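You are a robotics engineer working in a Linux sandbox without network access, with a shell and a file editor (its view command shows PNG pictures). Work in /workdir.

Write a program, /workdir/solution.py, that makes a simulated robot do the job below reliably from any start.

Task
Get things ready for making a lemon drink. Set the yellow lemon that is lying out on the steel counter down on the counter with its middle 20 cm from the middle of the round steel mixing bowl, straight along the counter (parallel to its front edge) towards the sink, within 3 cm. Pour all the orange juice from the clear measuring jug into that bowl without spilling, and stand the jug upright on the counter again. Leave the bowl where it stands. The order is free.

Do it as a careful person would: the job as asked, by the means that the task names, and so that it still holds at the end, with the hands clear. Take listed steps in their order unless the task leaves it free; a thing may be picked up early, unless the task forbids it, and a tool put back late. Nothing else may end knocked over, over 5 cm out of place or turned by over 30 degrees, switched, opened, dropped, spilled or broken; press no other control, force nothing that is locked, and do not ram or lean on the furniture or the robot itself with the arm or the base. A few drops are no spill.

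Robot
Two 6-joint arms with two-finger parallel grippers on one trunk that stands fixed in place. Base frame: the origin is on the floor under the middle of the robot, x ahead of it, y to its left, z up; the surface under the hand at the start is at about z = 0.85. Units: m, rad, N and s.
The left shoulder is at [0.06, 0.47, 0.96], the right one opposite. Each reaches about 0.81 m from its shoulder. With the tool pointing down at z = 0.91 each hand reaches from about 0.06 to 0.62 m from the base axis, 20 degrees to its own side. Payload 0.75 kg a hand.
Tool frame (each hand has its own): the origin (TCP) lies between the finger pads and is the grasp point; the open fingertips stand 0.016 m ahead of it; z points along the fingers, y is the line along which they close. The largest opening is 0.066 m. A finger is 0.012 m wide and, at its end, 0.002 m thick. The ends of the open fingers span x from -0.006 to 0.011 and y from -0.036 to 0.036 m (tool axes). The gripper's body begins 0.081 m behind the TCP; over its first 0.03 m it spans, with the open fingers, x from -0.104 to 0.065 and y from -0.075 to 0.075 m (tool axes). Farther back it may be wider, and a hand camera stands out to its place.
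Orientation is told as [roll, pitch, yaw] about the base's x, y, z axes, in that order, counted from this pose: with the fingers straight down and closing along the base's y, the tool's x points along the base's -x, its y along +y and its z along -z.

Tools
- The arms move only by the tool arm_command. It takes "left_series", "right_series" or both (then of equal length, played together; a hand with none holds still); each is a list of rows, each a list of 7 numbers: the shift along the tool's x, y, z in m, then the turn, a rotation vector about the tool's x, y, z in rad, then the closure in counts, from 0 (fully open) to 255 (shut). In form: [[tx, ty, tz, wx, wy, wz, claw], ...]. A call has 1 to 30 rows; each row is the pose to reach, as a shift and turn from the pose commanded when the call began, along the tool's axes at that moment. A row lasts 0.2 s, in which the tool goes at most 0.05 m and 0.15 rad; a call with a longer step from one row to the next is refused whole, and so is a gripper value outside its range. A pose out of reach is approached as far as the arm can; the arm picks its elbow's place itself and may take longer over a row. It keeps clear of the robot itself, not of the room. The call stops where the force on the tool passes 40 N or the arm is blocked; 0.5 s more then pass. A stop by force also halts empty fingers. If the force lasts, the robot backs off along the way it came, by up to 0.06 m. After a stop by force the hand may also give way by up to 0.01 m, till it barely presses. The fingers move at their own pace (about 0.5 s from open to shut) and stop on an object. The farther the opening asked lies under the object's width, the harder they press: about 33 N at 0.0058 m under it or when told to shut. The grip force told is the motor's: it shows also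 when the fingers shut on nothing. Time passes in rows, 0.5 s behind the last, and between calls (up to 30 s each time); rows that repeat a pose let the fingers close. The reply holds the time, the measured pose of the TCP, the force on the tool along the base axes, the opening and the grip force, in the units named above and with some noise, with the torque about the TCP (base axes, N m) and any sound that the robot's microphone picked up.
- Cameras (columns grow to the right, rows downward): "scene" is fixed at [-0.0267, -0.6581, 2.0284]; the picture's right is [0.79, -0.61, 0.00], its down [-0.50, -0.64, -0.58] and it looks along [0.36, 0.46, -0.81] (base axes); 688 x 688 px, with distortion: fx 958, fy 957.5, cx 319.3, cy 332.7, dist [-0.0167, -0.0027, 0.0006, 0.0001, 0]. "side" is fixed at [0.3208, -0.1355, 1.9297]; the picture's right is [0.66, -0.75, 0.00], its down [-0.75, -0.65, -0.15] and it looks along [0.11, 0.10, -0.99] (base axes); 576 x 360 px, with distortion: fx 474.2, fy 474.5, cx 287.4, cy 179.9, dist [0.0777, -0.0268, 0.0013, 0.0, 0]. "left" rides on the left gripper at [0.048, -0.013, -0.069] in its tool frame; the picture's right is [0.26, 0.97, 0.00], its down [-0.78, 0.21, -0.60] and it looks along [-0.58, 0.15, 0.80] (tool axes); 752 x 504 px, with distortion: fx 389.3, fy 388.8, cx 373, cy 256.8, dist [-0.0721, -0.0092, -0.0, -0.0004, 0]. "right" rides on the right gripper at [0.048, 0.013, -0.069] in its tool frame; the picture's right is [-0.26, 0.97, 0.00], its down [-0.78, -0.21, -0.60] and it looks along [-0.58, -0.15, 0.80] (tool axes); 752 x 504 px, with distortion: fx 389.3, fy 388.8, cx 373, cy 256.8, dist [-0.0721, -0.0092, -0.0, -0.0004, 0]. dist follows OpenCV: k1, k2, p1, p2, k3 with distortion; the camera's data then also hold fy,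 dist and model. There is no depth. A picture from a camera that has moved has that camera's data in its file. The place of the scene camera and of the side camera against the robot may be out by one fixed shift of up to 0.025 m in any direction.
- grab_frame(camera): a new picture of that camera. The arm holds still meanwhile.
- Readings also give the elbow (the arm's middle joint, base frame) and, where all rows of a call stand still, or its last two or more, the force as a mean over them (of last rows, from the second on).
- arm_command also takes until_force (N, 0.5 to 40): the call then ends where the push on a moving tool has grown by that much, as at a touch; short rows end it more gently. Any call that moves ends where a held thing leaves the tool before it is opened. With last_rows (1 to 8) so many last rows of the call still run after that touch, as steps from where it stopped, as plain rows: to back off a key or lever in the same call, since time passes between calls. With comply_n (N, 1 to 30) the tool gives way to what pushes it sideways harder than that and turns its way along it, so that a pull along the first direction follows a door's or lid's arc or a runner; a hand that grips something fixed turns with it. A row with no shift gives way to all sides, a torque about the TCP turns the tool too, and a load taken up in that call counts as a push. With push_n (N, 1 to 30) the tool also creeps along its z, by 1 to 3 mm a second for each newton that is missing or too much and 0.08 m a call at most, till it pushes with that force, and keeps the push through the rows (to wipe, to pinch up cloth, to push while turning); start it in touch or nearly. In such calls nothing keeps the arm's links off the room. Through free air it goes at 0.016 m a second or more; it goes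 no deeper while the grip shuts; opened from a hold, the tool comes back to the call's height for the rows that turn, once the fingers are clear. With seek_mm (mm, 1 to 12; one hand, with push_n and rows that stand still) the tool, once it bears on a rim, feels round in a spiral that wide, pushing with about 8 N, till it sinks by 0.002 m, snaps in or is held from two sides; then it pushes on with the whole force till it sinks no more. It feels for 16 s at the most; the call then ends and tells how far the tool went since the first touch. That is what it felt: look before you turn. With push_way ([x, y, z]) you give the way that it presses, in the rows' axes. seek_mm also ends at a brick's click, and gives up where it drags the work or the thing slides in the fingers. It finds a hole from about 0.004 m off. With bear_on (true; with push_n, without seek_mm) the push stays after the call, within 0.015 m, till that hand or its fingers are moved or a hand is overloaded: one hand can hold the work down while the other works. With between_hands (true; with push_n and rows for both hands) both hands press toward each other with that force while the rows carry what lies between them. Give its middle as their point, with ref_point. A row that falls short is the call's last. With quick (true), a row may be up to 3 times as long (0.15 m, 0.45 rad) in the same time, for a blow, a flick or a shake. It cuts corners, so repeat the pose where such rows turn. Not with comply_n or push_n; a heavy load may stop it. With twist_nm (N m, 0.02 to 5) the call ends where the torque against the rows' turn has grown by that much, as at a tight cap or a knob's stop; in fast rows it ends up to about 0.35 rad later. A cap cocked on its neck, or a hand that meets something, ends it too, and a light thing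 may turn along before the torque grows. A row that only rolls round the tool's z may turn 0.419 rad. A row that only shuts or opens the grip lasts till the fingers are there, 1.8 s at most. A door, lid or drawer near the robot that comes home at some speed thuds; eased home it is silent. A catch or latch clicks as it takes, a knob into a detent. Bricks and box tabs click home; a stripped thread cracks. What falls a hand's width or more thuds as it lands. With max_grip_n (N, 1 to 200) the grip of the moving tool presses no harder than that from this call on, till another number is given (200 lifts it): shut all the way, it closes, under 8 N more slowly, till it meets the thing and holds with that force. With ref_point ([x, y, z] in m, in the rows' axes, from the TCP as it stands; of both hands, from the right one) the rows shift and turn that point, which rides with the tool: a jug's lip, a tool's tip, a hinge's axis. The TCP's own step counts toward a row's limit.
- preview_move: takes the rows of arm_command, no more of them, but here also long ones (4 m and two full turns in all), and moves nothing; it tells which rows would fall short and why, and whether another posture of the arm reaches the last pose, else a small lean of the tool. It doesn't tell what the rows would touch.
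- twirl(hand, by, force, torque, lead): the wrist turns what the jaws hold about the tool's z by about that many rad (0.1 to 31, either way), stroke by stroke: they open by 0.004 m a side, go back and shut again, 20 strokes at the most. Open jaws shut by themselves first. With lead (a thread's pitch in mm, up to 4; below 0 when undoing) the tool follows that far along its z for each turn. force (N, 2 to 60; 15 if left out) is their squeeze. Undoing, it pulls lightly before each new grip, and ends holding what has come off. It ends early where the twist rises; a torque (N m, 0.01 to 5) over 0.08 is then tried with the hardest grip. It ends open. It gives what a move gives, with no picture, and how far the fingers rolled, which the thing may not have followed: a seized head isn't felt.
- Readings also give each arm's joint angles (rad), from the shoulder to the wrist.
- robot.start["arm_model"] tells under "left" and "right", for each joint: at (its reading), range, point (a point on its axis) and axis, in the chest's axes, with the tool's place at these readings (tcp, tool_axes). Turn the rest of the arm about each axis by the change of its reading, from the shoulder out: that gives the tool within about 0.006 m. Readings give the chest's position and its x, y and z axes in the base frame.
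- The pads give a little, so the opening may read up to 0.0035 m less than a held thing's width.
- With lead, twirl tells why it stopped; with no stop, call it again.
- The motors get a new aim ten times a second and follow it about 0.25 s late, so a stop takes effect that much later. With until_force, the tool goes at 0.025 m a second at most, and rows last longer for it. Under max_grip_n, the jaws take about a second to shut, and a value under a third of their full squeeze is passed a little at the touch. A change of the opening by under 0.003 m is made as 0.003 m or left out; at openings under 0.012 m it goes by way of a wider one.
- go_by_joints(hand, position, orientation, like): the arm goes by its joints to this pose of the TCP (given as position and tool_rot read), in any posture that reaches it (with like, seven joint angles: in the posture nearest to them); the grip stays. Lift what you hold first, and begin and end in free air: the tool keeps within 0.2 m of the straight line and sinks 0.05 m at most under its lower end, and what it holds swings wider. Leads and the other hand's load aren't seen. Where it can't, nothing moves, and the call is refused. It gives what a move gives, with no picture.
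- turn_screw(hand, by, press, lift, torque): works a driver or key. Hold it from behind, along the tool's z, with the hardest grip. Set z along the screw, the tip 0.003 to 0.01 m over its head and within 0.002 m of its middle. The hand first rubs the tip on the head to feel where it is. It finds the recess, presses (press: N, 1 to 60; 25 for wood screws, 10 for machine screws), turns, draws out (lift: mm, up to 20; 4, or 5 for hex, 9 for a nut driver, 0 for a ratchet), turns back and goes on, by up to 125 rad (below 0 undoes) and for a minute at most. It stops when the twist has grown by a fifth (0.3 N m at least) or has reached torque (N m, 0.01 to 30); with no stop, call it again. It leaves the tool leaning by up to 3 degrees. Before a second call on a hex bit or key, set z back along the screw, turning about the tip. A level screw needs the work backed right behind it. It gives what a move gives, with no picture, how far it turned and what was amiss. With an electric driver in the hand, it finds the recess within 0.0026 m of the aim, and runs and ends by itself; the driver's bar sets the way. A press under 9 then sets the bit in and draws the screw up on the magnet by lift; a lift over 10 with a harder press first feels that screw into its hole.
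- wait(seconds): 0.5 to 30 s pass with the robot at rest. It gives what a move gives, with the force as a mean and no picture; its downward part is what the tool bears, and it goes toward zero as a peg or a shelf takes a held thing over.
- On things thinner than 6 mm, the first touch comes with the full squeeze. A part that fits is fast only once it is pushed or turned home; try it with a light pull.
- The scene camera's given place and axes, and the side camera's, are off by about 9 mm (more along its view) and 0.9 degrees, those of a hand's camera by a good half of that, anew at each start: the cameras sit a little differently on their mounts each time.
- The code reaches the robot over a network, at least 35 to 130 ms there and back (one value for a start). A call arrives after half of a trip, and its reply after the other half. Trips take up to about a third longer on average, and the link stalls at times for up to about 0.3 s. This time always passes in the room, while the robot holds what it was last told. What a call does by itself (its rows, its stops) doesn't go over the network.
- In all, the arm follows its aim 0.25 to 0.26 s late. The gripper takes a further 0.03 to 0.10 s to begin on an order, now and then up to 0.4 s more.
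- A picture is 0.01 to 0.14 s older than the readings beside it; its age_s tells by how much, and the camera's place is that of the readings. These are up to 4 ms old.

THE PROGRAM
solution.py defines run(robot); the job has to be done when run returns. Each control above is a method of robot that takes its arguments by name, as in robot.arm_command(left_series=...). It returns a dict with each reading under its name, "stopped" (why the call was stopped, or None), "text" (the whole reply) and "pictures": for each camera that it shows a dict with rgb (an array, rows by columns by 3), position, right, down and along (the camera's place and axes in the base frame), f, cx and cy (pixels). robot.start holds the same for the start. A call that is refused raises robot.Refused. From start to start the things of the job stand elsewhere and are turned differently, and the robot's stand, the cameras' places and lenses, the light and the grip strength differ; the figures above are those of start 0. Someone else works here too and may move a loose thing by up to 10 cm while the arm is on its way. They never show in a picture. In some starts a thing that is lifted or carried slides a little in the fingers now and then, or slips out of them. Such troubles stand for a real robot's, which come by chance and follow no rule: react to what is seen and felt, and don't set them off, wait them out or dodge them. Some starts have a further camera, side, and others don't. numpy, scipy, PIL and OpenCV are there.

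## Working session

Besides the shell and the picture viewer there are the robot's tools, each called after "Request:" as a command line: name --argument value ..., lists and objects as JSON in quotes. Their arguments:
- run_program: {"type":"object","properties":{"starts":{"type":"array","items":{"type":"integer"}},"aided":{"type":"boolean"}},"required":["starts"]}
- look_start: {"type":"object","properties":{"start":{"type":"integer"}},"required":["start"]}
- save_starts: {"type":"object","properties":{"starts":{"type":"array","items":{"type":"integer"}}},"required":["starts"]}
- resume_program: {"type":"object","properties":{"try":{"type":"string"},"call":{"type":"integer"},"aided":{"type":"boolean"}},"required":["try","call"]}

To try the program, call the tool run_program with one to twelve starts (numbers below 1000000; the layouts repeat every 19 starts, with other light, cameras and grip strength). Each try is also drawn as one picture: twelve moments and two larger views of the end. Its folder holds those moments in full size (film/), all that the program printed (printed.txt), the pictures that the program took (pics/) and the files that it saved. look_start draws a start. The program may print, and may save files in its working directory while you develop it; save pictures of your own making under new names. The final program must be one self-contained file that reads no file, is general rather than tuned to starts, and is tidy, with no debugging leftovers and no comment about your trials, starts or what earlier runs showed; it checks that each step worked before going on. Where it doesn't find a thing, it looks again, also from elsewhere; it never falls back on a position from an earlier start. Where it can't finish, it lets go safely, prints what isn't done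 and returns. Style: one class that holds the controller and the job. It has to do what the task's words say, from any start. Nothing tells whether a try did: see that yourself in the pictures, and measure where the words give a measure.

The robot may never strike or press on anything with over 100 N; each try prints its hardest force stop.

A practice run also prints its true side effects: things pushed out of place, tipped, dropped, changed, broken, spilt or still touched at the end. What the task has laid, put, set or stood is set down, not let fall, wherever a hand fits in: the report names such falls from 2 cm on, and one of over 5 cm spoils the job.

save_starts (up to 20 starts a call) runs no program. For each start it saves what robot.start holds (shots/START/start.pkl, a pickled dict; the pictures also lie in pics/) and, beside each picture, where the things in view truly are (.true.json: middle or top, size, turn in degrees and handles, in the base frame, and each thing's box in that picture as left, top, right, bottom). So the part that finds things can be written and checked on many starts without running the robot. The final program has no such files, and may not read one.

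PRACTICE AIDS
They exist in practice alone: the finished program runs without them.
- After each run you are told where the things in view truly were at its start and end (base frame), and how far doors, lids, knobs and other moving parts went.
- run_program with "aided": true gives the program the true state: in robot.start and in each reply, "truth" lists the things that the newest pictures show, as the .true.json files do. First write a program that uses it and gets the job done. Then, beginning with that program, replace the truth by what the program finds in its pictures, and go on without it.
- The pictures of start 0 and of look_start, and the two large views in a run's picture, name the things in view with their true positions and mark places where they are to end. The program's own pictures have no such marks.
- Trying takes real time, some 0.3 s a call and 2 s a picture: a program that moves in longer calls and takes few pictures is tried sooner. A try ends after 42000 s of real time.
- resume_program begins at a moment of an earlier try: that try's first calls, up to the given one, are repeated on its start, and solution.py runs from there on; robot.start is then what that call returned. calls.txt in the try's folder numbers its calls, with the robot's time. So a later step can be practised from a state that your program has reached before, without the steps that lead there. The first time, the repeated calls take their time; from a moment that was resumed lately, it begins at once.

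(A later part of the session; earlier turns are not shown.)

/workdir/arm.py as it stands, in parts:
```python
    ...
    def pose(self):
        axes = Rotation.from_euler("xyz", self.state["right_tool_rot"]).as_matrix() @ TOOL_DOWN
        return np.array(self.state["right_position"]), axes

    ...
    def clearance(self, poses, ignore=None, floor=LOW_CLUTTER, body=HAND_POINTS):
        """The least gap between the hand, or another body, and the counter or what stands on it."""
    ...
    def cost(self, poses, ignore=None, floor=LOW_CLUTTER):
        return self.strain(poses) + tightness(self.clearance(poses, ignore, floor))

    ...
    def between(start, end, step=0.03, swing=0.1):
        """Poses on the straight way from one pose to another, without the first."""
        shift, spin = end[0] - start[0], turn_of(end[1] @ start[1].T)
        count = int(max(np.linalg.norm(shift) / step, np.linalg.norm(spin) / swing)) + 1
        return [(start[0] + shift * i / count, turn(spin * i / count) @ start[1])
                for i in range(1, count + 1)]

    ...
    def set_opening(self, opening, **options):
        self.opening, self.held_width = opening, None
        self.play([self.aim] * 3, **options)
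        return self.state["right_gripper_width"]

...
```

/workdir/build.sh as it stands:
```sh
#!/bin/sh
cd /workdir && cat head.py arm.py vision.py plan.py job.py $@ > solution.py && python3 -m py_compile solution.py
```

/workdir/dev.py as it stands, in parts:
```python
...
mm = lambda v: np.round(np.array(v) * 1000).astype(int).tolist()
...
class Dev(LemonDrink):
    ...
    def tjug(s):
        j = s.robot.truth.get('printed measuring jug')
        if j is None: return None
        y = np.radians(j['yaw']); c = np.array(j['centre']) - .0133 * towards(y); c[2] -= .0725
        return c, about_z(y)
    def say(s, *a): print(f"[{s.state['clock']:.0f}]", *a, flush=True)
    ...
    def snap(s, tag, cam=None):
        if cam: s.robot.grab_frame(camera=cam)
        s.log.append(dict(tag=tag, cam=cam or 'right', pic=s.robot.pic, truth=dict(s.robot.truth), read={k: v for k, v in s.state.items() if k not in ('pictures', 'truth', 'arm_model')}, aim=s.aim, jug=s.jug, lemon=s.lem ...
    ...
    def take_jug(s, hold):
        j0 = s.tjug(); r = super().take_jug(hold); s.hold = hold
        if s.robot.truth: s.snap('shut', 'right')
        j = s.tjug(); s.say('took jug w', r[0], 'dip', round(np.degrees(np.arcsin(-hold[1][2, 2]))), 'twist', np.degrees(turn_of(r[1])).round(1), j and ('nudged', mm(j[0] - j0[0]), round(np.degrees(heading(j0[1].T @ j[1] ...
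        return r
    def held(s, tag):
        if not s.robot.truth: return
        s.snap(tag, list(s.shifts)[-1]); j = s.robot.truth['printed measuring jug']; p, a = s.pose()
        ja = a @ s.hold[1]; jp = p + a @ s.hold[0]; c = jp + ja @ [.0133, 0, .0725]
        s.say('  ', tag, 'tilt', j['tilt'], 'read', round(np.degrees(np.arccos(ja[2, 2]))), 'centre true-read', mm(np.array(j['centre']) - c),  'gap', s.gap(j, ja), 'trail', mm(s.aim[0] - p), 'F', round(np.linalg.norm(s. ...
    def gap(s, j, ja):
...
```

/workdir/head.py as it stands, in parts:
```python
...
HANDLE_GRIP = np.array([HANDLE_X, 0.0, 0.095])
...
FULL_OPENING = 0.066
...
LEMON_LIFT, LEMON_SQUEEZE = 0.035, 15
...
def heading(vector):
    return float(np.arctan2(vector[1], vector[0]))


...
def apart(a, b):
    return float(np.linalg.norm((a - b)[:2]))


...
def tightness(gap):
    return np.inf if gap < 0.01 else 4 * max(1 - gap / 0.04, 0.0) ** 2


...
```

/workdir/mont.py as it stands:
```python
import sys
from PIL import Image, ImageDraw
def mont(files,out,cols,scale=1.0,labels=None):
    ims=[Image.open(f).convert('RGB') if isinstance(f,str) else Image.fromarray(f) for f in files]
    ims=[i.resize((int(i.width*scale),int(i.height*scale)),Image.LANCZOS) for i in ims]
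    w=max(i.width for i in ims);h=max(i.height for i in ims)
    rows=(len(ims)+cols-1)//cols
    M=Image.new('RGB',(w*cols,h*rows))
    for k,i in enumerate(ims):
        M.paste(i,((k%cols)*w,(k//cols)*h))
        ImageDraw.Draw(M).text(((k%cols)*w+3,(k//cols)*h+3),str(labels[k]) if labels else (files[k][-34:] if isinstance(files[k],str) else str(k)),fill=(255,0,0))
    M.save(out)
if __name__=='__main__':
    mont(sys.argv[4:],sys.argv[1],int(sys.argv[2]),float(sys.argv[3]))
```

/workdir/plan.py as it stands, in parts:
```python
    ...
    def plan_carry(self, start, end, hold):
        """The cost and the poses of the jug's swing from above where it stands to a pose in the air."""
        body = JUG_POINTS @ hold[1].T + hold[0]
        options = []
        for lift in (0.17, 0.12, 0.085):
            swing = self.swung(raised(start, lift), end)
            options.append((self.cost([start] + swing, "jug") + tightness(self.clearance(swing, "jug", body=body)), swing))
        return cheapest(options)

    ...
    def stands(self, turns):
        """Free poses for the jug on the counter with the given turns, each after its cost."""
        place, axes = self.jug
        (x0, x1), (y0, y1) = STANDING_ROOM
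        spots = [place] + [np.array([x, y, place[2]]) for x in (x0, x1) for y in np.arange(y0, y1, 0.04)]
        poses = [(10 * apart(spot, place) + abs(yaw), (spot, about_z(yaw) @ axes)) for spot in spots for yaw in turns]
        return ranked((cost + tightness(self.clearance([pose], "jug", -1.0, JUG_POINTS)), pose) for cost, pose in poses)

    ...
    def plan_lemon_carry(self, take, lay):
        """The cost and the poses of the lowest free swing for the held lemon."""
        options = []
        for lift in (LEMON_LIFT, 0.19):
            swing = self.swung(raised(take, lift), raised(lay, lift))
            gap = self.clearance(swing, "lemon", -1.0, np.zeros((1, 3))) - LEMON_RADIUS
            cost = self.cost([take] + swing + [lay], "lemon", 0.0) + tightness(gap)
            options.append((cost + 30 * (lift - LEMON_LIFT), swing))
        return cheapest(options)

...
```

View /workdir/runs/010_start9/film.png

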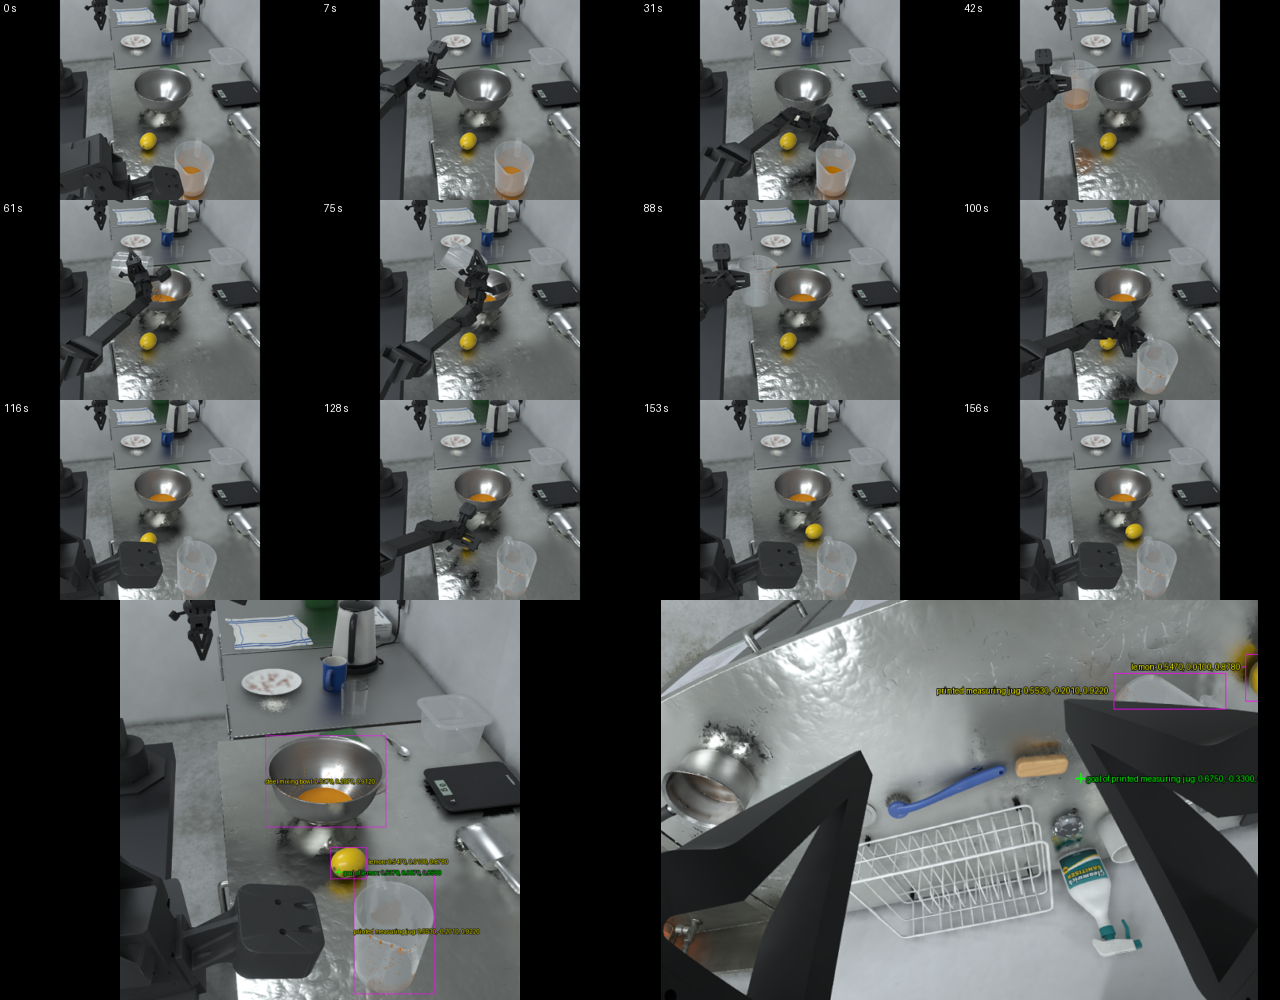

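```bash
cd /workdir && head -16 runs/010_start9/printed.txt; head -14 runs/010_start5/printed.txt; python3 dl.py 010_start9 2 3 4 5 7 24 25 26 30
```

```text
[6]   track bowl_shape #0 rate 0.45 shift [12, 0, -4] rot [-2.9 -1.2 -2.3]
[6] bowl [0.533 0.217 0.85 ] mount [-3, -3, -6] 0.57 shifts {'scene': [-2, 23, 0], 'side': [15, 5, 0]} ('err', [-4, 10])
[12]   jug_in #1 match 0.49 juice 0.43
[12] jug [ 0.55  -0.211  0.851] 62 level 0.0245 ('err', [5, 2, 1], 2)
[17]   track filled_jug_shape #2 rate 0.40 shift [4, -5, 11] rot [-2.  -1.3  1.6]
[22]   track filled_jug_shape #3 rate 0.36 shift [-1, 2, 3] rot [-1.2 -0.5 -0.2]
[26]   track filled_jug_shape #4 rate 0.35 shift [1, -3, 2] rot [-0.6  0.8  0. ]
[31] took jug w 0.0086 dip 25 twist [2.  1.3 0. ] ('nudged', [5, 0, 1], 0)
[42]    staged tilt 9 read 1 centre true-read [1, -1, -7] gap (79, 'lipz', 169, 'lip', [-121, -135]) trail [-5, -6, 28] F 21 w 0.0086
[42] tip span 0.586 bowl [0.533 0.216 0.85 ]
[47]    tip tilt 30 read 20 centre true-read [1, 1, -3] gap (69, 'lipz', 160, 'lip', [-91, -94]) trail [1, -1, 15] F 24 w 0.0086
[50]    tip tilt 51 read 41 centre true-read [-1, 2, 2] gap (57, 'lipz', 112, 'lip', [-59, -30]) trail [2, -3, 17] F 32 w 0.0086
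[52]    tip tilt 61 read 52 centre true-read [-1, 1, 4] gap (63, 'lipz', 100, 'lip', [-54, -19]) trail [1, -5, 14] F 13 w 0.0086
[54]    tip tilt 67 read 60 centre true-read [1, -4, 5] gap (57, 'lipz', 81, 'lip', [-52, -25]) trail [0, -5, 15] F 5 w 0.0085
[57]    tip tilt 74 read 68 centre true-read [3, -5, 6] gap (56, 'lipz', 68, 'lip', [-54, -26]) trail [1, -5, 14] F 7 w 0.0085
[59]    tip tilt 82 read 75 centre true-read [3, -6, 7] gap (54, 'lipz', 55, 'lip', [-54, -28]) trail [2, -4, 7] F 8 w 0.0084
[6]   track bowl_shape #0 rate 0.41 shift [-4, -15, -7] rot [-2.5 -2.   0. ]
[6] bowl [0.467 0.235 0.85 ] mount [-7, -1, 3] 0.58 shifts {'scene': [-14, -1, 0], 'side': [-13, -5, 0]} ('err', [-6, 5])
[13]   jug_in #1 match 0.48 juice 0.38
[13] jug [ 0.384 -0.206  0.851] 90 level 0.026 ('err', [5, 3, 1], 4)
[17]   track filled_jug_shape #2 rate 0.44 shift [2, -9, 6] rot [-2.8 -0.8  0.2]
[23]   track filled_jug_shape #3 rate 0.33 shift [0, -2, 2] rot [-0.4 -0.2 -1.1]
[27]   track filled_jug_shape #4 rate 0.35 shift [-2, -2, 0] rot [-0.7 -0.4 -1.9]
[36] took jug w 0.0095 dip 25 twist [2.8 0.8 0. ] ('nudged', [3, 0, 1], -2)
[48]    staged tilt 6 read 1 centre true-read [-1, 0, -1] gap (77, 'lipz', 182, 'lip', [-108, -146]) trail [-1, 0, 10] F 7 w 0.0095
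[48] tip span 0.578 bowl [0.467 0.235 0.85 ]
[52]    tip tilt 26 read 20 centre true-read [-1, 1, 0] gap (53, 'lipz', 144, 'lip', [-83, -88]) trail [2, 0, 16] F 22 w 0.0095
[55]    tip tilt 47 read 41 centre true-read [-1, 2, 2] gap (49, 'lipz', 120, 'lip', [-50, -25]) trail [-1, -5, 18] F 30 w 0.0095
[58]    tip tilt 57 read 51 centre true-read [-2, 1, 4] gap (59, 'lipz', 107, 'lip', [-49, -20]) trail [0, -5, 15] F 4 w 0.0095
[60]    tip tilt 65 read 59 centre true-read [-1, 1, 4] gap (60, 'lipz', 89, 'lip', [-50, -21]) trail [0, -4, 11] F 4 w 0.0095
```

View /workdir/v/show.png

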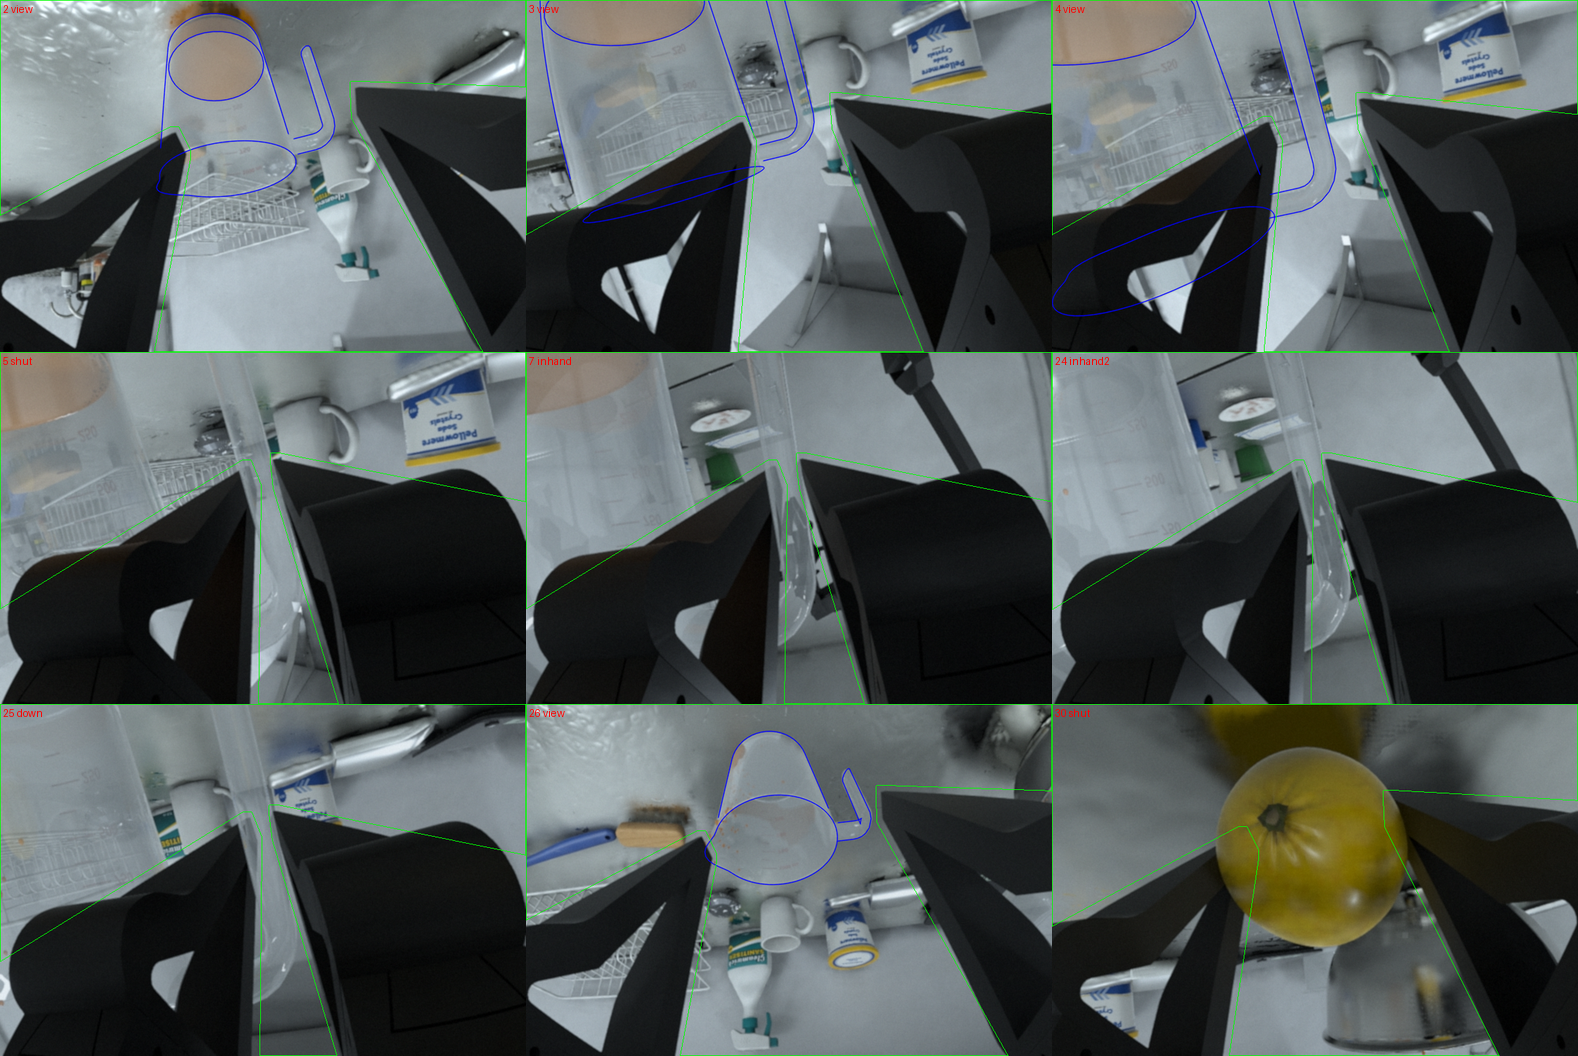

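```bash
cd /workdir && cat > ed.py <<'E'
def sub(f,a,b):
    s=open(f).read(); assert s.count(a)==1,(f,a,s.count(a)); open(f,'w').write(s.replace(a,b))
E
python3 - <<'E'
from ed import sub
sub('plan.py','''            options.append((self.cost([start] + swing, "jug") + tightness(self.clearance(swing, "jug", body=body)), swing))
''','''            cost = self.cost(self.between(start, swing[0]) + swing, "jug")
            options.append((cost + tightness(self.clearance(swing, "jug", body=body)), swing))
''')
sub('plan.py','''            cost = self.cost([take] + swing + [lay], "lemon", 0.0) + tightness(gap)
            options.append((cost + 30 * (lift - LEMON_LIFT), swing))
''','''            cost = self.cost(self.between(take, swing[0]) + swing + self.between(swing[-1], lay), "lemon", 0.0)
            options.append((cost + tightness(gap) + 30 * (lift - LEMON_LIFT), swing))
''')
sub('plan.py','10 * apart(spot, place) + abs(yaw),','20 * apart(spot, place) + 5 * abs(yaw),')
sub('dev.py','''    def held(s, tag):''','''    def set_opening(s, opening, **k):
        if opening == 0 and s.robot.truth:
            s.snap('pre', 'right'); j = s.tjug()
            if s.release != FULL_OPENING: s.say('  pre-shut jug', mm(j[0] - s.j0[0]), round(np.degrees(heading(s.j0[1].T @ j[1][:, 0]))), 'handle in read tool', mm(s.pose()[1].T @ (j[0] + j[1] @ HANDLE_GRIP - s.pose()[0])))
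        return super().set_opening(opening, **k)
    def held(s, tag):''')
sub('dev.py',"j0 = s.tjug(); r =","s.j0 = j0 = s.tjug(); r =")
sub('dev.py',"""        s.say('  ', tag, 'tilt',""","""        s.say('  ', tag, 'tilt',""")
E
./build.sh dev.py && python3 tp.py 2>&1 | cut -c1-70| tail -22
```

```text
0 1 2.3 stand ([0, 0, 0], 0.0) lemon 0.2 t 0.6 0.1 {'scene': ([-4, 1],
1 -1 3.4 stand ([0, 0, 0], -0.0) lemon 0.6 t 0.5 0.1 {'scene': ([-7, -
2 -1 1.0 stand ([0, 0, 0], -0.0) lemon 1.3 t 0.1 0.3 {'scene': ([5, -3
3 1 1.9 stand ([-1, -27, 0], -0.0) lemon 1.1 t 0.3 0.5 {'scene': ([-11
4 -1 0.7 stand ([0, 0, 0], 0.0) lemon 0.2 t 0.1 0.1 {'scene': ([1, -3]
5 -1 4.6 stand ([0, 0, 0], 0.0) lemon 1.2 t 0.6 0.1 {'scene': ([-2, 5]
6 -1 3.7 stand ([0, 0, 0], -0.0) lemon 0.6 t 0.5 0.1 {'scene': ([-1, -
7 1 3.3 stand ([0, 0, 0], -0.0) lemon 0.2 t 0.5 0.1 {'scene': ([-3, -1
8 1 0.7 stand ([0, 0, 0], -0.0) lemon 0.6 t 0.1 0.1 {'scene': ([1, 4],
9 -1 6.9 stand ([0, 0, 0], -0.0) lemon 0.3 t 0.6 0.1 {'scene': ([-5, -
10 1 3.9 stand ([0, 0, 0], -0.0) lemon 0.2 t 0.4 0.1 {'scene': ([-10, 
11 1 2.5 stand ([0, 0, 0], -0.0) lemon 1.4 t 0.3 0.1 {'scene': ([-3, 4
12 -1 3.2 stand ([0, 0, 0], -0.0) lemon 1.8 t 0.5 0.1 {'scene': ([2, -
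13 1 1.6 stand ([0, 0, 0], 0.0) lemon 1.8 t 0.1 0.1 {'scene': ([8, -7]
14 -1 2.8 stand ([21, -58, 0], -0.0) lemon 0.2 t 0.1 0.2 {'scene': ([0
15 -1 2.5 stand ([0, 0, 0], -0.0) lemon 1.5 t 0.4 0.1 {'scene': ([1, -
16 -1 4.5 stand ([18, -60, 0], 0.0) lemon 1.8 t 0.6 0.3 {'scene': ([1,
17 1 0.9 stand ([0, 0, 0], -0.0) lemon 0.2 t 0.1 0.1 {'scene': ([0, -3
18 -1 1.9 stand ([0, 0, 0], -0.0) lemon 0.2 t 0.3 0.1 {'scene': ([1, -
```

Request:
run_program --starts '[22,45,31,33,54]' --aided true

```text
start 22: the program ran to its end; ended at 152 s after 107 calls; force stops 0; side effects: none; picture: runs/011_start22/film.png
truly, at the start (base frame, m): lemon middle [0.329, -0.076, 0.878], turned -178.0 degrees; steel counter top top [0.625, -0.38, 0.85], turned -90.0 degrees; printed measuring jug middle [0.454, -0.226, 0.922], turned -79.0 degrees; steel mixing bowl middle [0.473, 0.159, 0.912], turned -90.0 degrees; nail brush middle [0.56, -0.45, 0.867], turned -102.0 degrees; scouring pad middle [0.6, 0.42, 0.855]; dish brush middle [0.57, -0.64, 0.87], turned -86.0 degrees
truly, at the end (base frame, m): lemon middle [0.473, -0.04, 0.878], turned -119.0 degrees; steel counter top top [0.625, -0.38, 0.85], turned -90.0 degrees; printed measuring jug middle [0.46, -0.272, 0.922], turned -90.0 degrees; steel mixing bowl middle [0.473, 0.159, 0.912], turned -90.0 degrees; scouring pad middle [0.6, 0.42, 0.855]
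truly, parts that move: kitchen scale tare button slides from 0 (shut) to 2 (open) mm: -0 at the start, -0 to -0 on the way, -0 at the end; sanitiser bottle trigger turns from 0 (shut) to 20 (open) degrees: -0 at the start, -0 to -0 on the way, -0 at the end; fridge thermostat dial turns from -60 (shut) to 60 (open) degrees: 0 at the start, 0 to 0 on the way, 0 at the end; first fridge door turns from 0 (shut) to 105 (open) degrees: 0 at the start, 0 to 0 on the way, 0 at the end
-2, 14] F 30 w 0.0098
[52]    tip tilt 64 read 58 centre true-read [12, -11, -1] gap (58, 'lipz', 91, 'lip', [33, -23]) trail [-2, -3, 7] F 7 w 0.0097
[54]    tip tilt 72 read 66 centre true-read [11, -10, 2] gap (50, 'lipz', 66, 'lip', [34, -26]) trail [-3, -2, 8] F 4 w 0.0097
[57]    tip tilt 79 read 74 centre true-read [11, -9, 4] gap (50, 'lipz', 54, 'lip', [32, -25]) trail [-2, -2, 5] F 7 w 0.0096
[59]    tip tilt 87 read 82 centre true-read [10, -9, 6] gap (44, 'lipz', 36, 'lip', [32, -25]) trail [-2, -2, 3] F 7 w 0.0095
[61]    tip tilt 95 read 90 centre true-read [9, -8, 6] gap (48, 'lipz', 27, 'lip', [32, -26]) trail [-3, -2, 11] F 28 w 0.0093
[63]    tip tilt 103 read 98 centre true-read [8, -8, 7] gap (68, 'lipz', 39, 'lip', [33, -26]) trail [-3, -2, 10] F 29 w 0.0093
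[66]    tip tilt 110 read 106 centre true-read [7, -7, 9] gap (79, 'lipz', 40, 'lip', [29, -23]) trail [-2, -3, 11] F 20 w 0.0093
[68]    tip tilt 118 read 114 centre true-read [7, -6, 7] gap (89, 'lipz', 43, 'lip', [31, -22]) trail [-2, -2, 9] F 23 w 0.0093
[80]    tip tilt 99 read 95 centre true-read [9, -8, 6] gap (78, 'lipz', 53, 'lip', [33, -21]) trail [-5, -14, 38] F 34 w 0.0093
[82]    tip tilt 81 read 77 centre true-read [10, -8, 4] gap (54, 'lipz', 55, 'lip', [31, -24]) trail [-6, -13, 42] F 12 w 0.0093
[84]    tip tilt 62 read 59 centre true-read [10, -9, 1] gap (57, 'lipz', 97, 'lip', [29, -19]) trail [-6, -14, 44] F 10 w 0.0093
[86]    tip tilt 42 read 39 centre true-read [10, -9, -4] gap (53, 'lipz', 145, 'lip', [21, -33]) trail [-6, -12, 34] F 33 w 0.0093
[87]    tip tilt 6 read 1 centre true-read [8, -7, -10] gap (61, 'lipz', 194, 'lip', [-53, -135]) trail [-7, -6, 20] F 20 w 0.0093
[87] stand shift [11, -28, 0] 0
[98]   down printed measuring jug [0.464, -0.254, 0.922] tilt 0 foot 0.85 trail [-3, 0, -8]
[108]   jug_in #27 match 0.47 juice 0.00
[108] jug [ 0.462 -0.239  0.852] -80 level 0.0 ('err', [1, 2, 3], -3)
[112] lemon [ 0.329 -0.07   0.879] miss {'scene': [-149, -32], 'side': [-147, -30]} ('true miss', [-144, -35])
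[112] take lemon bearing 1 dip 65
[119]   lemon_near #28 ([-9, 4, -1], 5, 0.32)
[122]   lemon_near #29 ([0, -1, 0], 3, 0.24)
[124]   lemon_near #30 ([0, -1, -1], 1, 0.32)
[128] took lemon w 0.0527 11.7 ('nudged', [0, -2, 0], 'tcp-lemon', [-8, 8, 0])
[140]   down lemon [0.473, -0.041, 0.879] tilt 1 foot 0.849 trail [-2, -1, -8]
[149] lemon [ 0.465 -0.04   0.879] miss {'scene': [-5, -3], 'side': [-4, 1]} ('true miss', [0, 1])
[152] END fmax 34 cpu 27

start 45: the program ran to its end; ended at 169 s after 118 calls; force stops 0; side effects: none; picture: runs/011_start45/film.png
truly, at the start (base frame, m): lemon middle [0.349, -0.094, 0.878], turned -27.0 degrees; steel counter top top [0.625, -0.38, 0.85], turned -90.0 degrees; printed measuring jug middle [0.412, -0.388, 0.922], turned -57.0 degrees; steel mixing bowl middle [0.481, 0.197, 0.912], turned -90.0 degrees; scouring pad middle [0.6, 0.42, 0.855]
truly, at the end (base frame, m): lemon middle [0.493, -0.011, 0.878], turned 44.0 degrees; steel counter top top [0.625, -0.38, 0.85], turned -90.0 degrees; printed measuring jug middle [0.415, -0.382, 0.922], turned -61.0 degrees; steel mixing bowl middle [0.481, 0.197, 0.912], turned -90.0 degrees; scouring pad middle [0.6, 0.42, 0.855]
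truly, parts that move: kitchen scale tare button slides from 0 (shut) to 2 (open) mm: -0 at the start, -0 to -0 on the way, -0 at the end; sanitiser bottle trigger turns from 0 (shut) to 20 (open) degrees: -0 at the start, -0 to -0 on the way, -0 at the end; fridge thermostat dial turns from -60 (shut) to 60 (open) degrees: 0 at the start, 0 to 0 on the way, 0 at the end
) trail [-1, -1, 10] F 28 w 0.0094
[57]    tip tilt 60 read 59 centre true-read [-5, 6, -1] gap (42, 'lipz', 94, 'lip', [5, -22]) trail [-2, -1, 6] F 9 w 0.0094
[59]    tip tilt 68 read 67 centre true-read [-5, 7, 0] gap (39, 'lipz', 72, 'lip', [2, -23]) trail [-2, -1, 5] F 4 w 0.0094
[61]    tip tilt 76 read 75 centre true-read [-5, 6, -2] gap (36, 'lipz', 51, 'lip', [4, -24]) trail [-3, 0, 4] F 5 w 0.0094
[64]    tip tilt 84 read 83 centre true-read [-4, 7, -2] gap (29, 'lipz', 29, 'lip', [2, -22]) trail [-2, -2, 6] F 20 w 0.0094
[66]    tip tilt 92 read 91 centre true-read [-4, 6, -2] gap (47, 'lipz', 33, 'lip', [5, -25]) trail [-3, 0, 6] F 13 w 0.0094
[68]    tip tilt 100 read 99 centre true-read [-4, 6, -2] gap (59, 'lipz', 32, 'lip', [3, -23]) trail [-2, 0, 6] F 29 w 0.0094
[71]    tip tilt 108 read 107 centre true-read [-4, 6, -2] gap (66, 'lipz', 31, 'lip', [4, -24]) trail [-2, -1, 7] F 29 w 0.0094
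[73]    tip tilt 116 read 115 centre true-read [-3, 7, -3] gap (67, 'lipz', 33, 'lip', [7, -23]) trail [-3, -1, 5] F 32 w 0.0094
[83]    tip tilt 97 read 96 centre true-read [-4, 7, -1] gap (76, 'lipz', 54, 'lip', [4, -20]) trail [-3, -14, 32] F 36 w 0.0094
[85]    tip tilt 78 read 78 centre true-read [-5, 7, -2] gap (51, 'lipz', 62, 'lip', [3, -25]) trail [-3, -10, 33] F 18 w 0.0094
[87]    tip tilt 60 read 60 centre true-read [-5, 8, 2] gap (51, 'lipz', 105, 'lip', [2, -20]) trail [-5, -12, 39] F 11 w 0.0094
[89]    tip tilt 40 read 39 centre true-read [-6, 7, 2] gap (58, 'lipz', 160, 'lip', [-5, -36]) trail [-6, -11, 29] F 33 w 0.0094
[90]    tip tilt 4 read 1 centre true-read [-6, 7, 4] gap (79, 'lipz', 211, 'lip', [-76, -141]) trail [-6, -7, 17] F 20 w 0.0094
[90] stand shift [0, 0, 0] 0
[110]   down printed measuring jug [0.419, -0.389, 0.926] tilt 2 foot 0.85 trail [0, -1, -4]
[119]   jug_in #27 match 0.41 juice 0.04
[119] jug [ 0.413 -0.368  0.849] -60 level 0.0 ('err', [4, 2, -1], 1)
[122] lemon [ 0.356 -0.093  0.879] miss {'scene': [-126, -94], 'side': [-127, -92]} ('true miss', [-132, -91])
[122] take lemon bearing -29 dip 55
[129]   lemon_near #28 ([2, -12, 4], 151, 0.47)
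[133]   lemon_near #29 ([0, 0, -2], 152, 0.42)
[139]   lemon_near #30 ([0, 1, 0], 153, 0.39)
[143] took lemon w 0.0529 13.9 ('nudged', [0, -1, 1], 'tcp-lemon', [9, -8, 0])
[156]   down lemon [0.481, -0.009, 0.882] tilt 3 foot 0.851 trail [-1, 0, -4]
[166] lemon [ 0.499 -0.016  0.879] miss {'scene': [13, -6], 'side': [13, -6]} ('true miss', [12, -8])
[168] END fmax 36 cpu 26

start 31: the program ran to its end; ended at 157 s after 116 calls; force stops 0; side effects: none; picture: runs/011_start31/film.png
truly, at the start (base frame, m): lemon middle [0.394, -0.043, 0.878], turned -72.0 degrees; steel counter top top [0.625, -0.33, 0.85], turned -90.0 degrees; printed measuring jug middle [0.39, -0.253, 0.922], turned 74.0 degrees; steel mixing bowl middle [0.459, 0.213, 0.912], turned -90.0 degrees; nail brush middle [0.56, -0.388, 0.867], turned -102.0 degrees; dish brush middle [0.57, -0.578, 0.87], turned -86.0 degrees; scouring pad middle [0.6, 0.47, 0.855]
truly, at the end (base frame, m): lemon middle [0.448, 0.025, 0.878], turned -87.0 degrees; steel counter top top [0.625, -0.33, 0.85], turned -90.0 degrees; printed measuring jug middle [0.397, -0.268, 0.922], turned 76.0 degrees; steel mixing bowl middle [0.459, 0.213, 0.912], turned -90.0 degrees; scouring pad middle [0.6, 0.47, 0.855]
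truly, parts that move: kitchen scale tare button slides from 0 (shut) to 2 (open) mm: -0 at the start, -0 to -0 on the way, -0 at the end; first fridge door turns from 0 (shut) to 105 (open) degrees: 0 at the start, 0 to 0 on the way, 0 at the end
trail [0, -5, 17] F 26 w 0.0088
[53]    tip tilt 67 read 60 centre true-read [-3, 3, 0] gap (47, 'lipz', 76, 'lip', [-37, 2]) trail [-2, -6, 18] F 13 w 0.0088
[55]    tip tilt 73 read 68 centre true-read [-3, 1, 1] gap (52, 'lipz', 70, 'lip', [-38, 0]) trail [-1, -4, 11] F 8 w 0.0088
[58]    tip tilt 81 read 76 centre true-read [-2, 0, 1] gap (43, 'lipz', 47, 'lip', [-37, -3]) trail [-1, -3, 8] F 7 w 0.0084
[60]    tip tilt 90 read 84 centre true-read [-2, 0, 3] gap (36, 'lipz', 26, 'lip', [-41, -1]) trail [-1, -3, 12] F 8 w 0.0084
[62]    tip tilt 97 read 92 centre true-read [-1, 0, 4] gap (51, 'lipz', 32, 'lip', [-40, 0]) trail [0, -4, 13] F 19 w 0.0084
[64]    tip tilt 105 read 100 centre true-read [0, -1, 4] gap (62, 'lipz', 34, 'lip', [-39, -1]) trail [0, -4, 13] F 31 w 0.0084
[67]    tip tilt 113 read 108 centre true-read [1, -2, 4] gap (67, 'lipz', 38, 'lip', [-40, -1]) trail [1, -5, 11] F 30 w 0.0084
[69]    tip tilt 119 read 115 centre true-read [2, -1, 4] gap (68, 'lipz', 39, 'lip', [-36, -1]) trail [2, -5, 9] F 20 w 0.0084
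[79]    tip tilt 101 read 98 centre true-read [2, -1, 3] gap (73, 'lipz', 48, 'lip', [-33, 2]) trail [-10, -11, 40] F 37 w 0.0084
[81]    tip tilt 82 read 79 centre true-read [0, -1, 2] gap (51, 'lipz', 54, 'lip', [-34, -2]) trail [-8, -10, 38] F 34 w 0.0084
[83]    tip tilt 64 read 61 centre true-read [-1, 0, 1] gap (54, 'lipz', 91, 'lip', [-32, 0]) trail [-9, -12, 44] F 11 w 0.0084
[84]    tip tilt 43 read 39 centre true-read [0, -1, -2] gap (53, 'lipz', 143, 'lip', [-42, -20]) trail [-7, -10, 36] F 34 w 0.0084
[86]    tip tilt 4 read 1 centre true-read [1, -2, -4] gap (73, 'lipz', 203, 'lip', [-99, -127]) trail [-5, -10, 22] F 21 w 0.0084
[86] stand shift [0, -17, 0] 0
[102]   down printed measuring jug [0.396, -0.266, 0.925] tilt 2 foot 0.849 trail [-1, 0, -5]
[111]   jug_in #27 match 0.46 juice 0.01
[111] jug [ 0.397 -0.278  0.852] 78 level 0.0 ('err', [3, 3, 3], 2)
[115] lemon [ 0.393 -0.053  0.879] miss {'scene': [-64, -75], 'side': [-61, -57]} ('true miss', [-65, -56])
[115] take lemon bearing -253 dip 75
[122]   lemon_near #28 ([3, 8, -1], 108, 0.32)
[124]   lemon_near #29 ([-1, 0, -1], 109, 0.23)
[129]   lemon_near #30 ([0, 1, 0], 110, 0.2)
[133] took lemon w 0.0522 15.0 ('nudged', [0, 0, 0], 'tcp-lemon', [0, 0, 0])
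[146]   down lemon [0.459, 0.025, 0.885] tilt 11 foot 0.848 trail [-1, 3, 24]
[155] lemon [0.447 0.027 0.879] miss {'scene': [-10, -2], 'side': [-9, 11]} ('true miss', [-11, 12])
[157] END fmax 38 cpu 26

start 33: the program ran to its end; ended at 463 s after 369 calls; force stops 0; side effects: none; picture: runs/011_start33/film.png
truly, at the start (base frame, m): lemon middle [0.435, -0.147, 0.878], turned -115.0 degrees; steel counter top top [0.675, -0.43, 0.85], turned -90.0 degrees; printed measuring jug middle [0.422, -0.371, 0.922], turned 122.0 degrees; steel mixing bowl middle [0.506, 0.096, 0.912], turned -90.0 degrees
truly, at the end (base frame, m): lemon middle [0.517, -0.087, 0.878], turned -129.0 degrees; steel counter top top [0.675, -0.43, 0.85], turned -90.0 degrees; printed measuring jug middle [0.439, -0.371, 0.922], turned 118.0 degrees; steel mixing bowl middle [0.506, 0.096, 0.912], turned -90.0 degrees
truly, parts that move: fridge power switch turns from -9 (shut) to 9 (open) degrees: 9 at the start, 9 to 9 on the way, 9 at the end; kitchen scale tare button slides from 0 (shut) to 2 (open) mm: -0 at the start, -0 to -0 on the way, -0 at the end; first fridge door turns from 0 (shut) to 105 (open) degrees: 0 at the start, 0 to 0 on the way, 0 at the end; fridge thermostat dial turns from -60 (shut) to 60 (open) degrees: 0 at the start, 0 to 0 on the way, 0 at the end; sanitiser bottle trigger turns from 0 (shut) to 20 (open) degrees: -0 at the start, -0 to -0 on the way, -0 at the end
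None
[265]   jug_in #44 None
[267]   jug_in #45 None
[270]   jug_in #46 None
[273]   jug_in #47 None
[276]   jug_in #48 None
[279]   jug_in #49 None
[281]   jug_in #50 None
pour_juice: the jug was not found standing upright
[284] lemon [ 0.509 -0.076  0.879] miss {'scene': [9, 17], 'side': [7, 17]} ('true miss', [11, 17])
[284] take lemon bearing 52 dip 55
[292]   lemon_near #51 None
lay_lemon: the lemon is no longer as it was seen
[297]   jug_in #52 None
[302]   jug_in #53 None
[305]   jug_in #54 None
[308]   jug_in #55 None
[310]   jug_in #56 None
[313]   jug_in #57 None
[317]   jug_in #58 None
[320]   jug_in #59 None
[326]   jug_in #60 None
pour_juice: the jug was not found standing upright
[331] lemon [ 0.509 -0.076  0.879] miss {'scene': [9, 17], 'side': [7, 17]} ('true miss', [11, 17])
[331] take lemon bearing 52 dip 55
[339]   lemon_near #61 None
lay_lemon: the lemon is no longer as it was seen
[345]   jug_in #62 None
[350]   jug_in #63 None
[352]   jug_in #64 None
[355]   jug_in #65 None
[358]   jug_in #66 None
[361]   jug_in #67 None
[364]   jug_in #68 None
[367]   jug_in #69 None
[370]   jug_in #70 None
pour_juice: the jug was not found standing upright
[373] lemon [ 0.509 -0.076  0.879] miss {'scene': [9, 16], 'side': [7, 17]} ('true miss', [11, 17])
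[373] take lemon bearing 51 dip 55
[380]   lemon_near #71 None
lay_lemon: the lemon is no longer as it was seen
[386]   jug_in #72 None
[391]   jug_in #73 None
[393]   jug_in #74 None
[396]   jug_in #75 None
[399]   jug_in #76 None
[401]   jug_in #77 None
[404]   jug_in #78 None
[407]   jug_in #79 None
[409]   jug_in #80 None
pour_juice: the jug was not found standing upright
[412] lemon [ 0.509 -0.076  0.879] miss {'scene': [9, 16], 'side': [7, 17]} ('true miss', [11, 17])
[412] take lemon bearing 51 dip 55
[419]   lemon_near #81 None
lay_lemon: the lemon is no longer as it was seen
[424]   jug_in #82 None
[429]   jug_in #83 None
[432]   jug_in #84 None
[434]   jug_in #85 None
[437]   jug_in #86 None
[440]   jug_in #87 None
[442]   jug_in #88 None
[445]   jug_in #89 None
[448]   jug_in #90 None
pour_juice: the jug was not found standing upright
[450] lemon [ 0.509 -0.076  0.879] miss {'scene': [9, 17], 'side': [7, 17]} ('true miss', [11, 17])
[450] take lemon bearing 52 dip 55
[458]   lemon_near #91 None
lay_lemon: the lemon is no longer as it was seen
Not done: the jug was not seen standing upright and empty.
Not done: the lemon was not seen at its place beside the bowl.
[463] END fmax 34 cpu 175

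start 54: the program ran to its end; ended at 175 s after 121 calls; force stops 0; side effects: none; picture: runs/011_start54/film.png
truly, at the start (base frame, m): lemon middle [0.439, -0.035, 0.878], turned -61.0 degrees; steel counter top top [0.675, -0.33, 0.85], turned -90.0 degrees; printed measuring jug middle [0.419, -0.177, 0.922], turned 168.0 degrees; steel mixing bowl middle [0.518, 0.207, 0.912], turned -90.0 degrees; nail brush middle [0.626, -0.4, 0.867], turned -102.0 degrees
truly, at the end (base frame, m): lemon middle [0.516, 0.015, 0.878], turned -124.0 degrees; steel counter top top [0.675, -0.33, 0.85], turned -90.0 degrees; printed measuring jug middle [0.407, -0.29, 0.922], turned 169.0 degrees; steel mixing bowl middle [0.518, 0.207, 0.912], turned -90.0 degrees
truly, parts that move: fridge power switch turns from -9 (shut) to 9 (open) degrees: 9 at the start, 9 to 9 on the way, 9 at the end; kitchen scale tare button slides from 0 (shut) to 2 (open) mm: -0 at the start, -0 to -0 on the way, -0 at the end; fridge thermostat dial turns from -60 (shut) to 60 (open) degrees: 0 at the start, 0 to 0 on the way, 0 at the end; first fridge door turns from 0 (shut) to 105 (open) degrees: 0 at the start, 0 to 0 on the way, 0 at the end
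5, 17] F 26 w 0.0085
[56]    tip tilt 64 read 59 centre true-read [-2, 2, 2] gap (55, 'lipz', 85, 'lip', [-51, -11]) trail [-1, -6, 16] F 8 w 0.0085
[58]    tip tilt 70 read 66 centre true-read [-1, -1, 2] gap (54, 'lipz', 75, 'lip', [-49, -16]) trail [0, -5, 12] F 2 w 0.0085
[60]    tip tilt 78 read 75 centre true-read [1, -2, 4] gap (47, 'lipz', 54, 'lip', [-50, -16]) trail [1, -4, 10] F 4 w 0.0085
[63]    tip tilt 86 read 83 centre true-read [1, -3, 4] gap (39, 'lipz', 35, 'lip', [-49, -15]) trail [1, -4, 9] F 9 w 0.0081
[65]    tip tilt 94 read 91 centre true-read [2, -2, 5] gap (47, 'lipz', 33, 'lip', [-49, -15]) trail [1, -4, 12] F 8 w 0.0081
[67]    tip tilt 102 read 99 centre true-read [3, -2, 5] gap (57, 'lipz', 38, 'lip', [-48, -14]) trail [1, -5, 11] F 9 w 0.0081
[70]    tip tilt 110 read 107 centre true-read [3, -3, 5] gap (59, 'lipz', 40, 'lip', [-49, -15]) trail [1, -4, 9] F 10 w 0.0081
[72]    tip tilt 117 read 115 centre true-read [3, -3, 6] gap (56, 'lipz', 37, 'lip', [-47, -18]) trail [2, -4, 11] F 25 w 0.0081
[83]    tip tilt 99 read 97 centre true-read [3, -3, 4] gap (66, 'lipz', 48, 'lip', [-47, -13]) trail [-11, -11, 41] F 32 w 0.0081
[85]    tip tilt 80 read 78 centre true-read [2, -2, 3] gap (51, 'lipz', 56, 'lip', [-47, -12]) trail [-9, -11, 42] F 20 w 0.0081
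[87]    tip tilt 61 read 59 centre true-read [1, -1, 4] gap (58, 'lipz', 99, 'lip', [-45, -13]) trail [-9, -11, 46] F 10 w 0.0081
[89]    tip tilt 41 read 39 centre true-read [0, -2, -1] gap (57, 'lipz', 147, 'lip', [-55, -30]) trail [-8, -12, 37] F 29 w 0.0081
[91]    tip tilt 4 read 1 centre true-read [0, -2, -4] gap (87, 'lipz', 199, 'lip', [-122, -136]) trail [-4, -8, 24] F 18 w 0.0081
[91] stand shift [21, -60, 0] 0
[106]   down printed measuring jug [0.442, -0.234, 0.923] tilt 1 foot 0.849 trail [-1, 2, -1]
[116]   jug_in #27 match 0.51 juice 0.02
[116] jug [ 0.454 -0.229  0.852] 170 level 0.0 ('err', [-1, 6, 3], 1)
[121] lemon [ 0.436 -0.028  0.879] miss {'scene': [-76, -48], 'side': [-74, -45]} ('true miss', [-79, -42])
[121] take lemon bearing -238 dip 65
[128]   lemon_near #28 ([5, -5, 0], 119, 0.33)
[134]   lemon_near #29 ([-1, 0, -1], 123, 0.25)
[140]   lemon_near #30 ([-2, 1, -2], 125, 0.35)
[146] took lemon w 0.0507 15.0 ('nudged', [0, 1, 0], 'tcp-lemon', [-1, 3, -4])
[161]   down lemon [0.515, 0.014, 0.879] tilt 3 foot 0.848 trail [-2, -1, -8]
[172] lemon [0.51  0.021 0.879] miss {'scene': [-3, 5], 'side': [0, 6]} ('true miss', [-2, 8])
[175] END fmax 32 cpu 27
```

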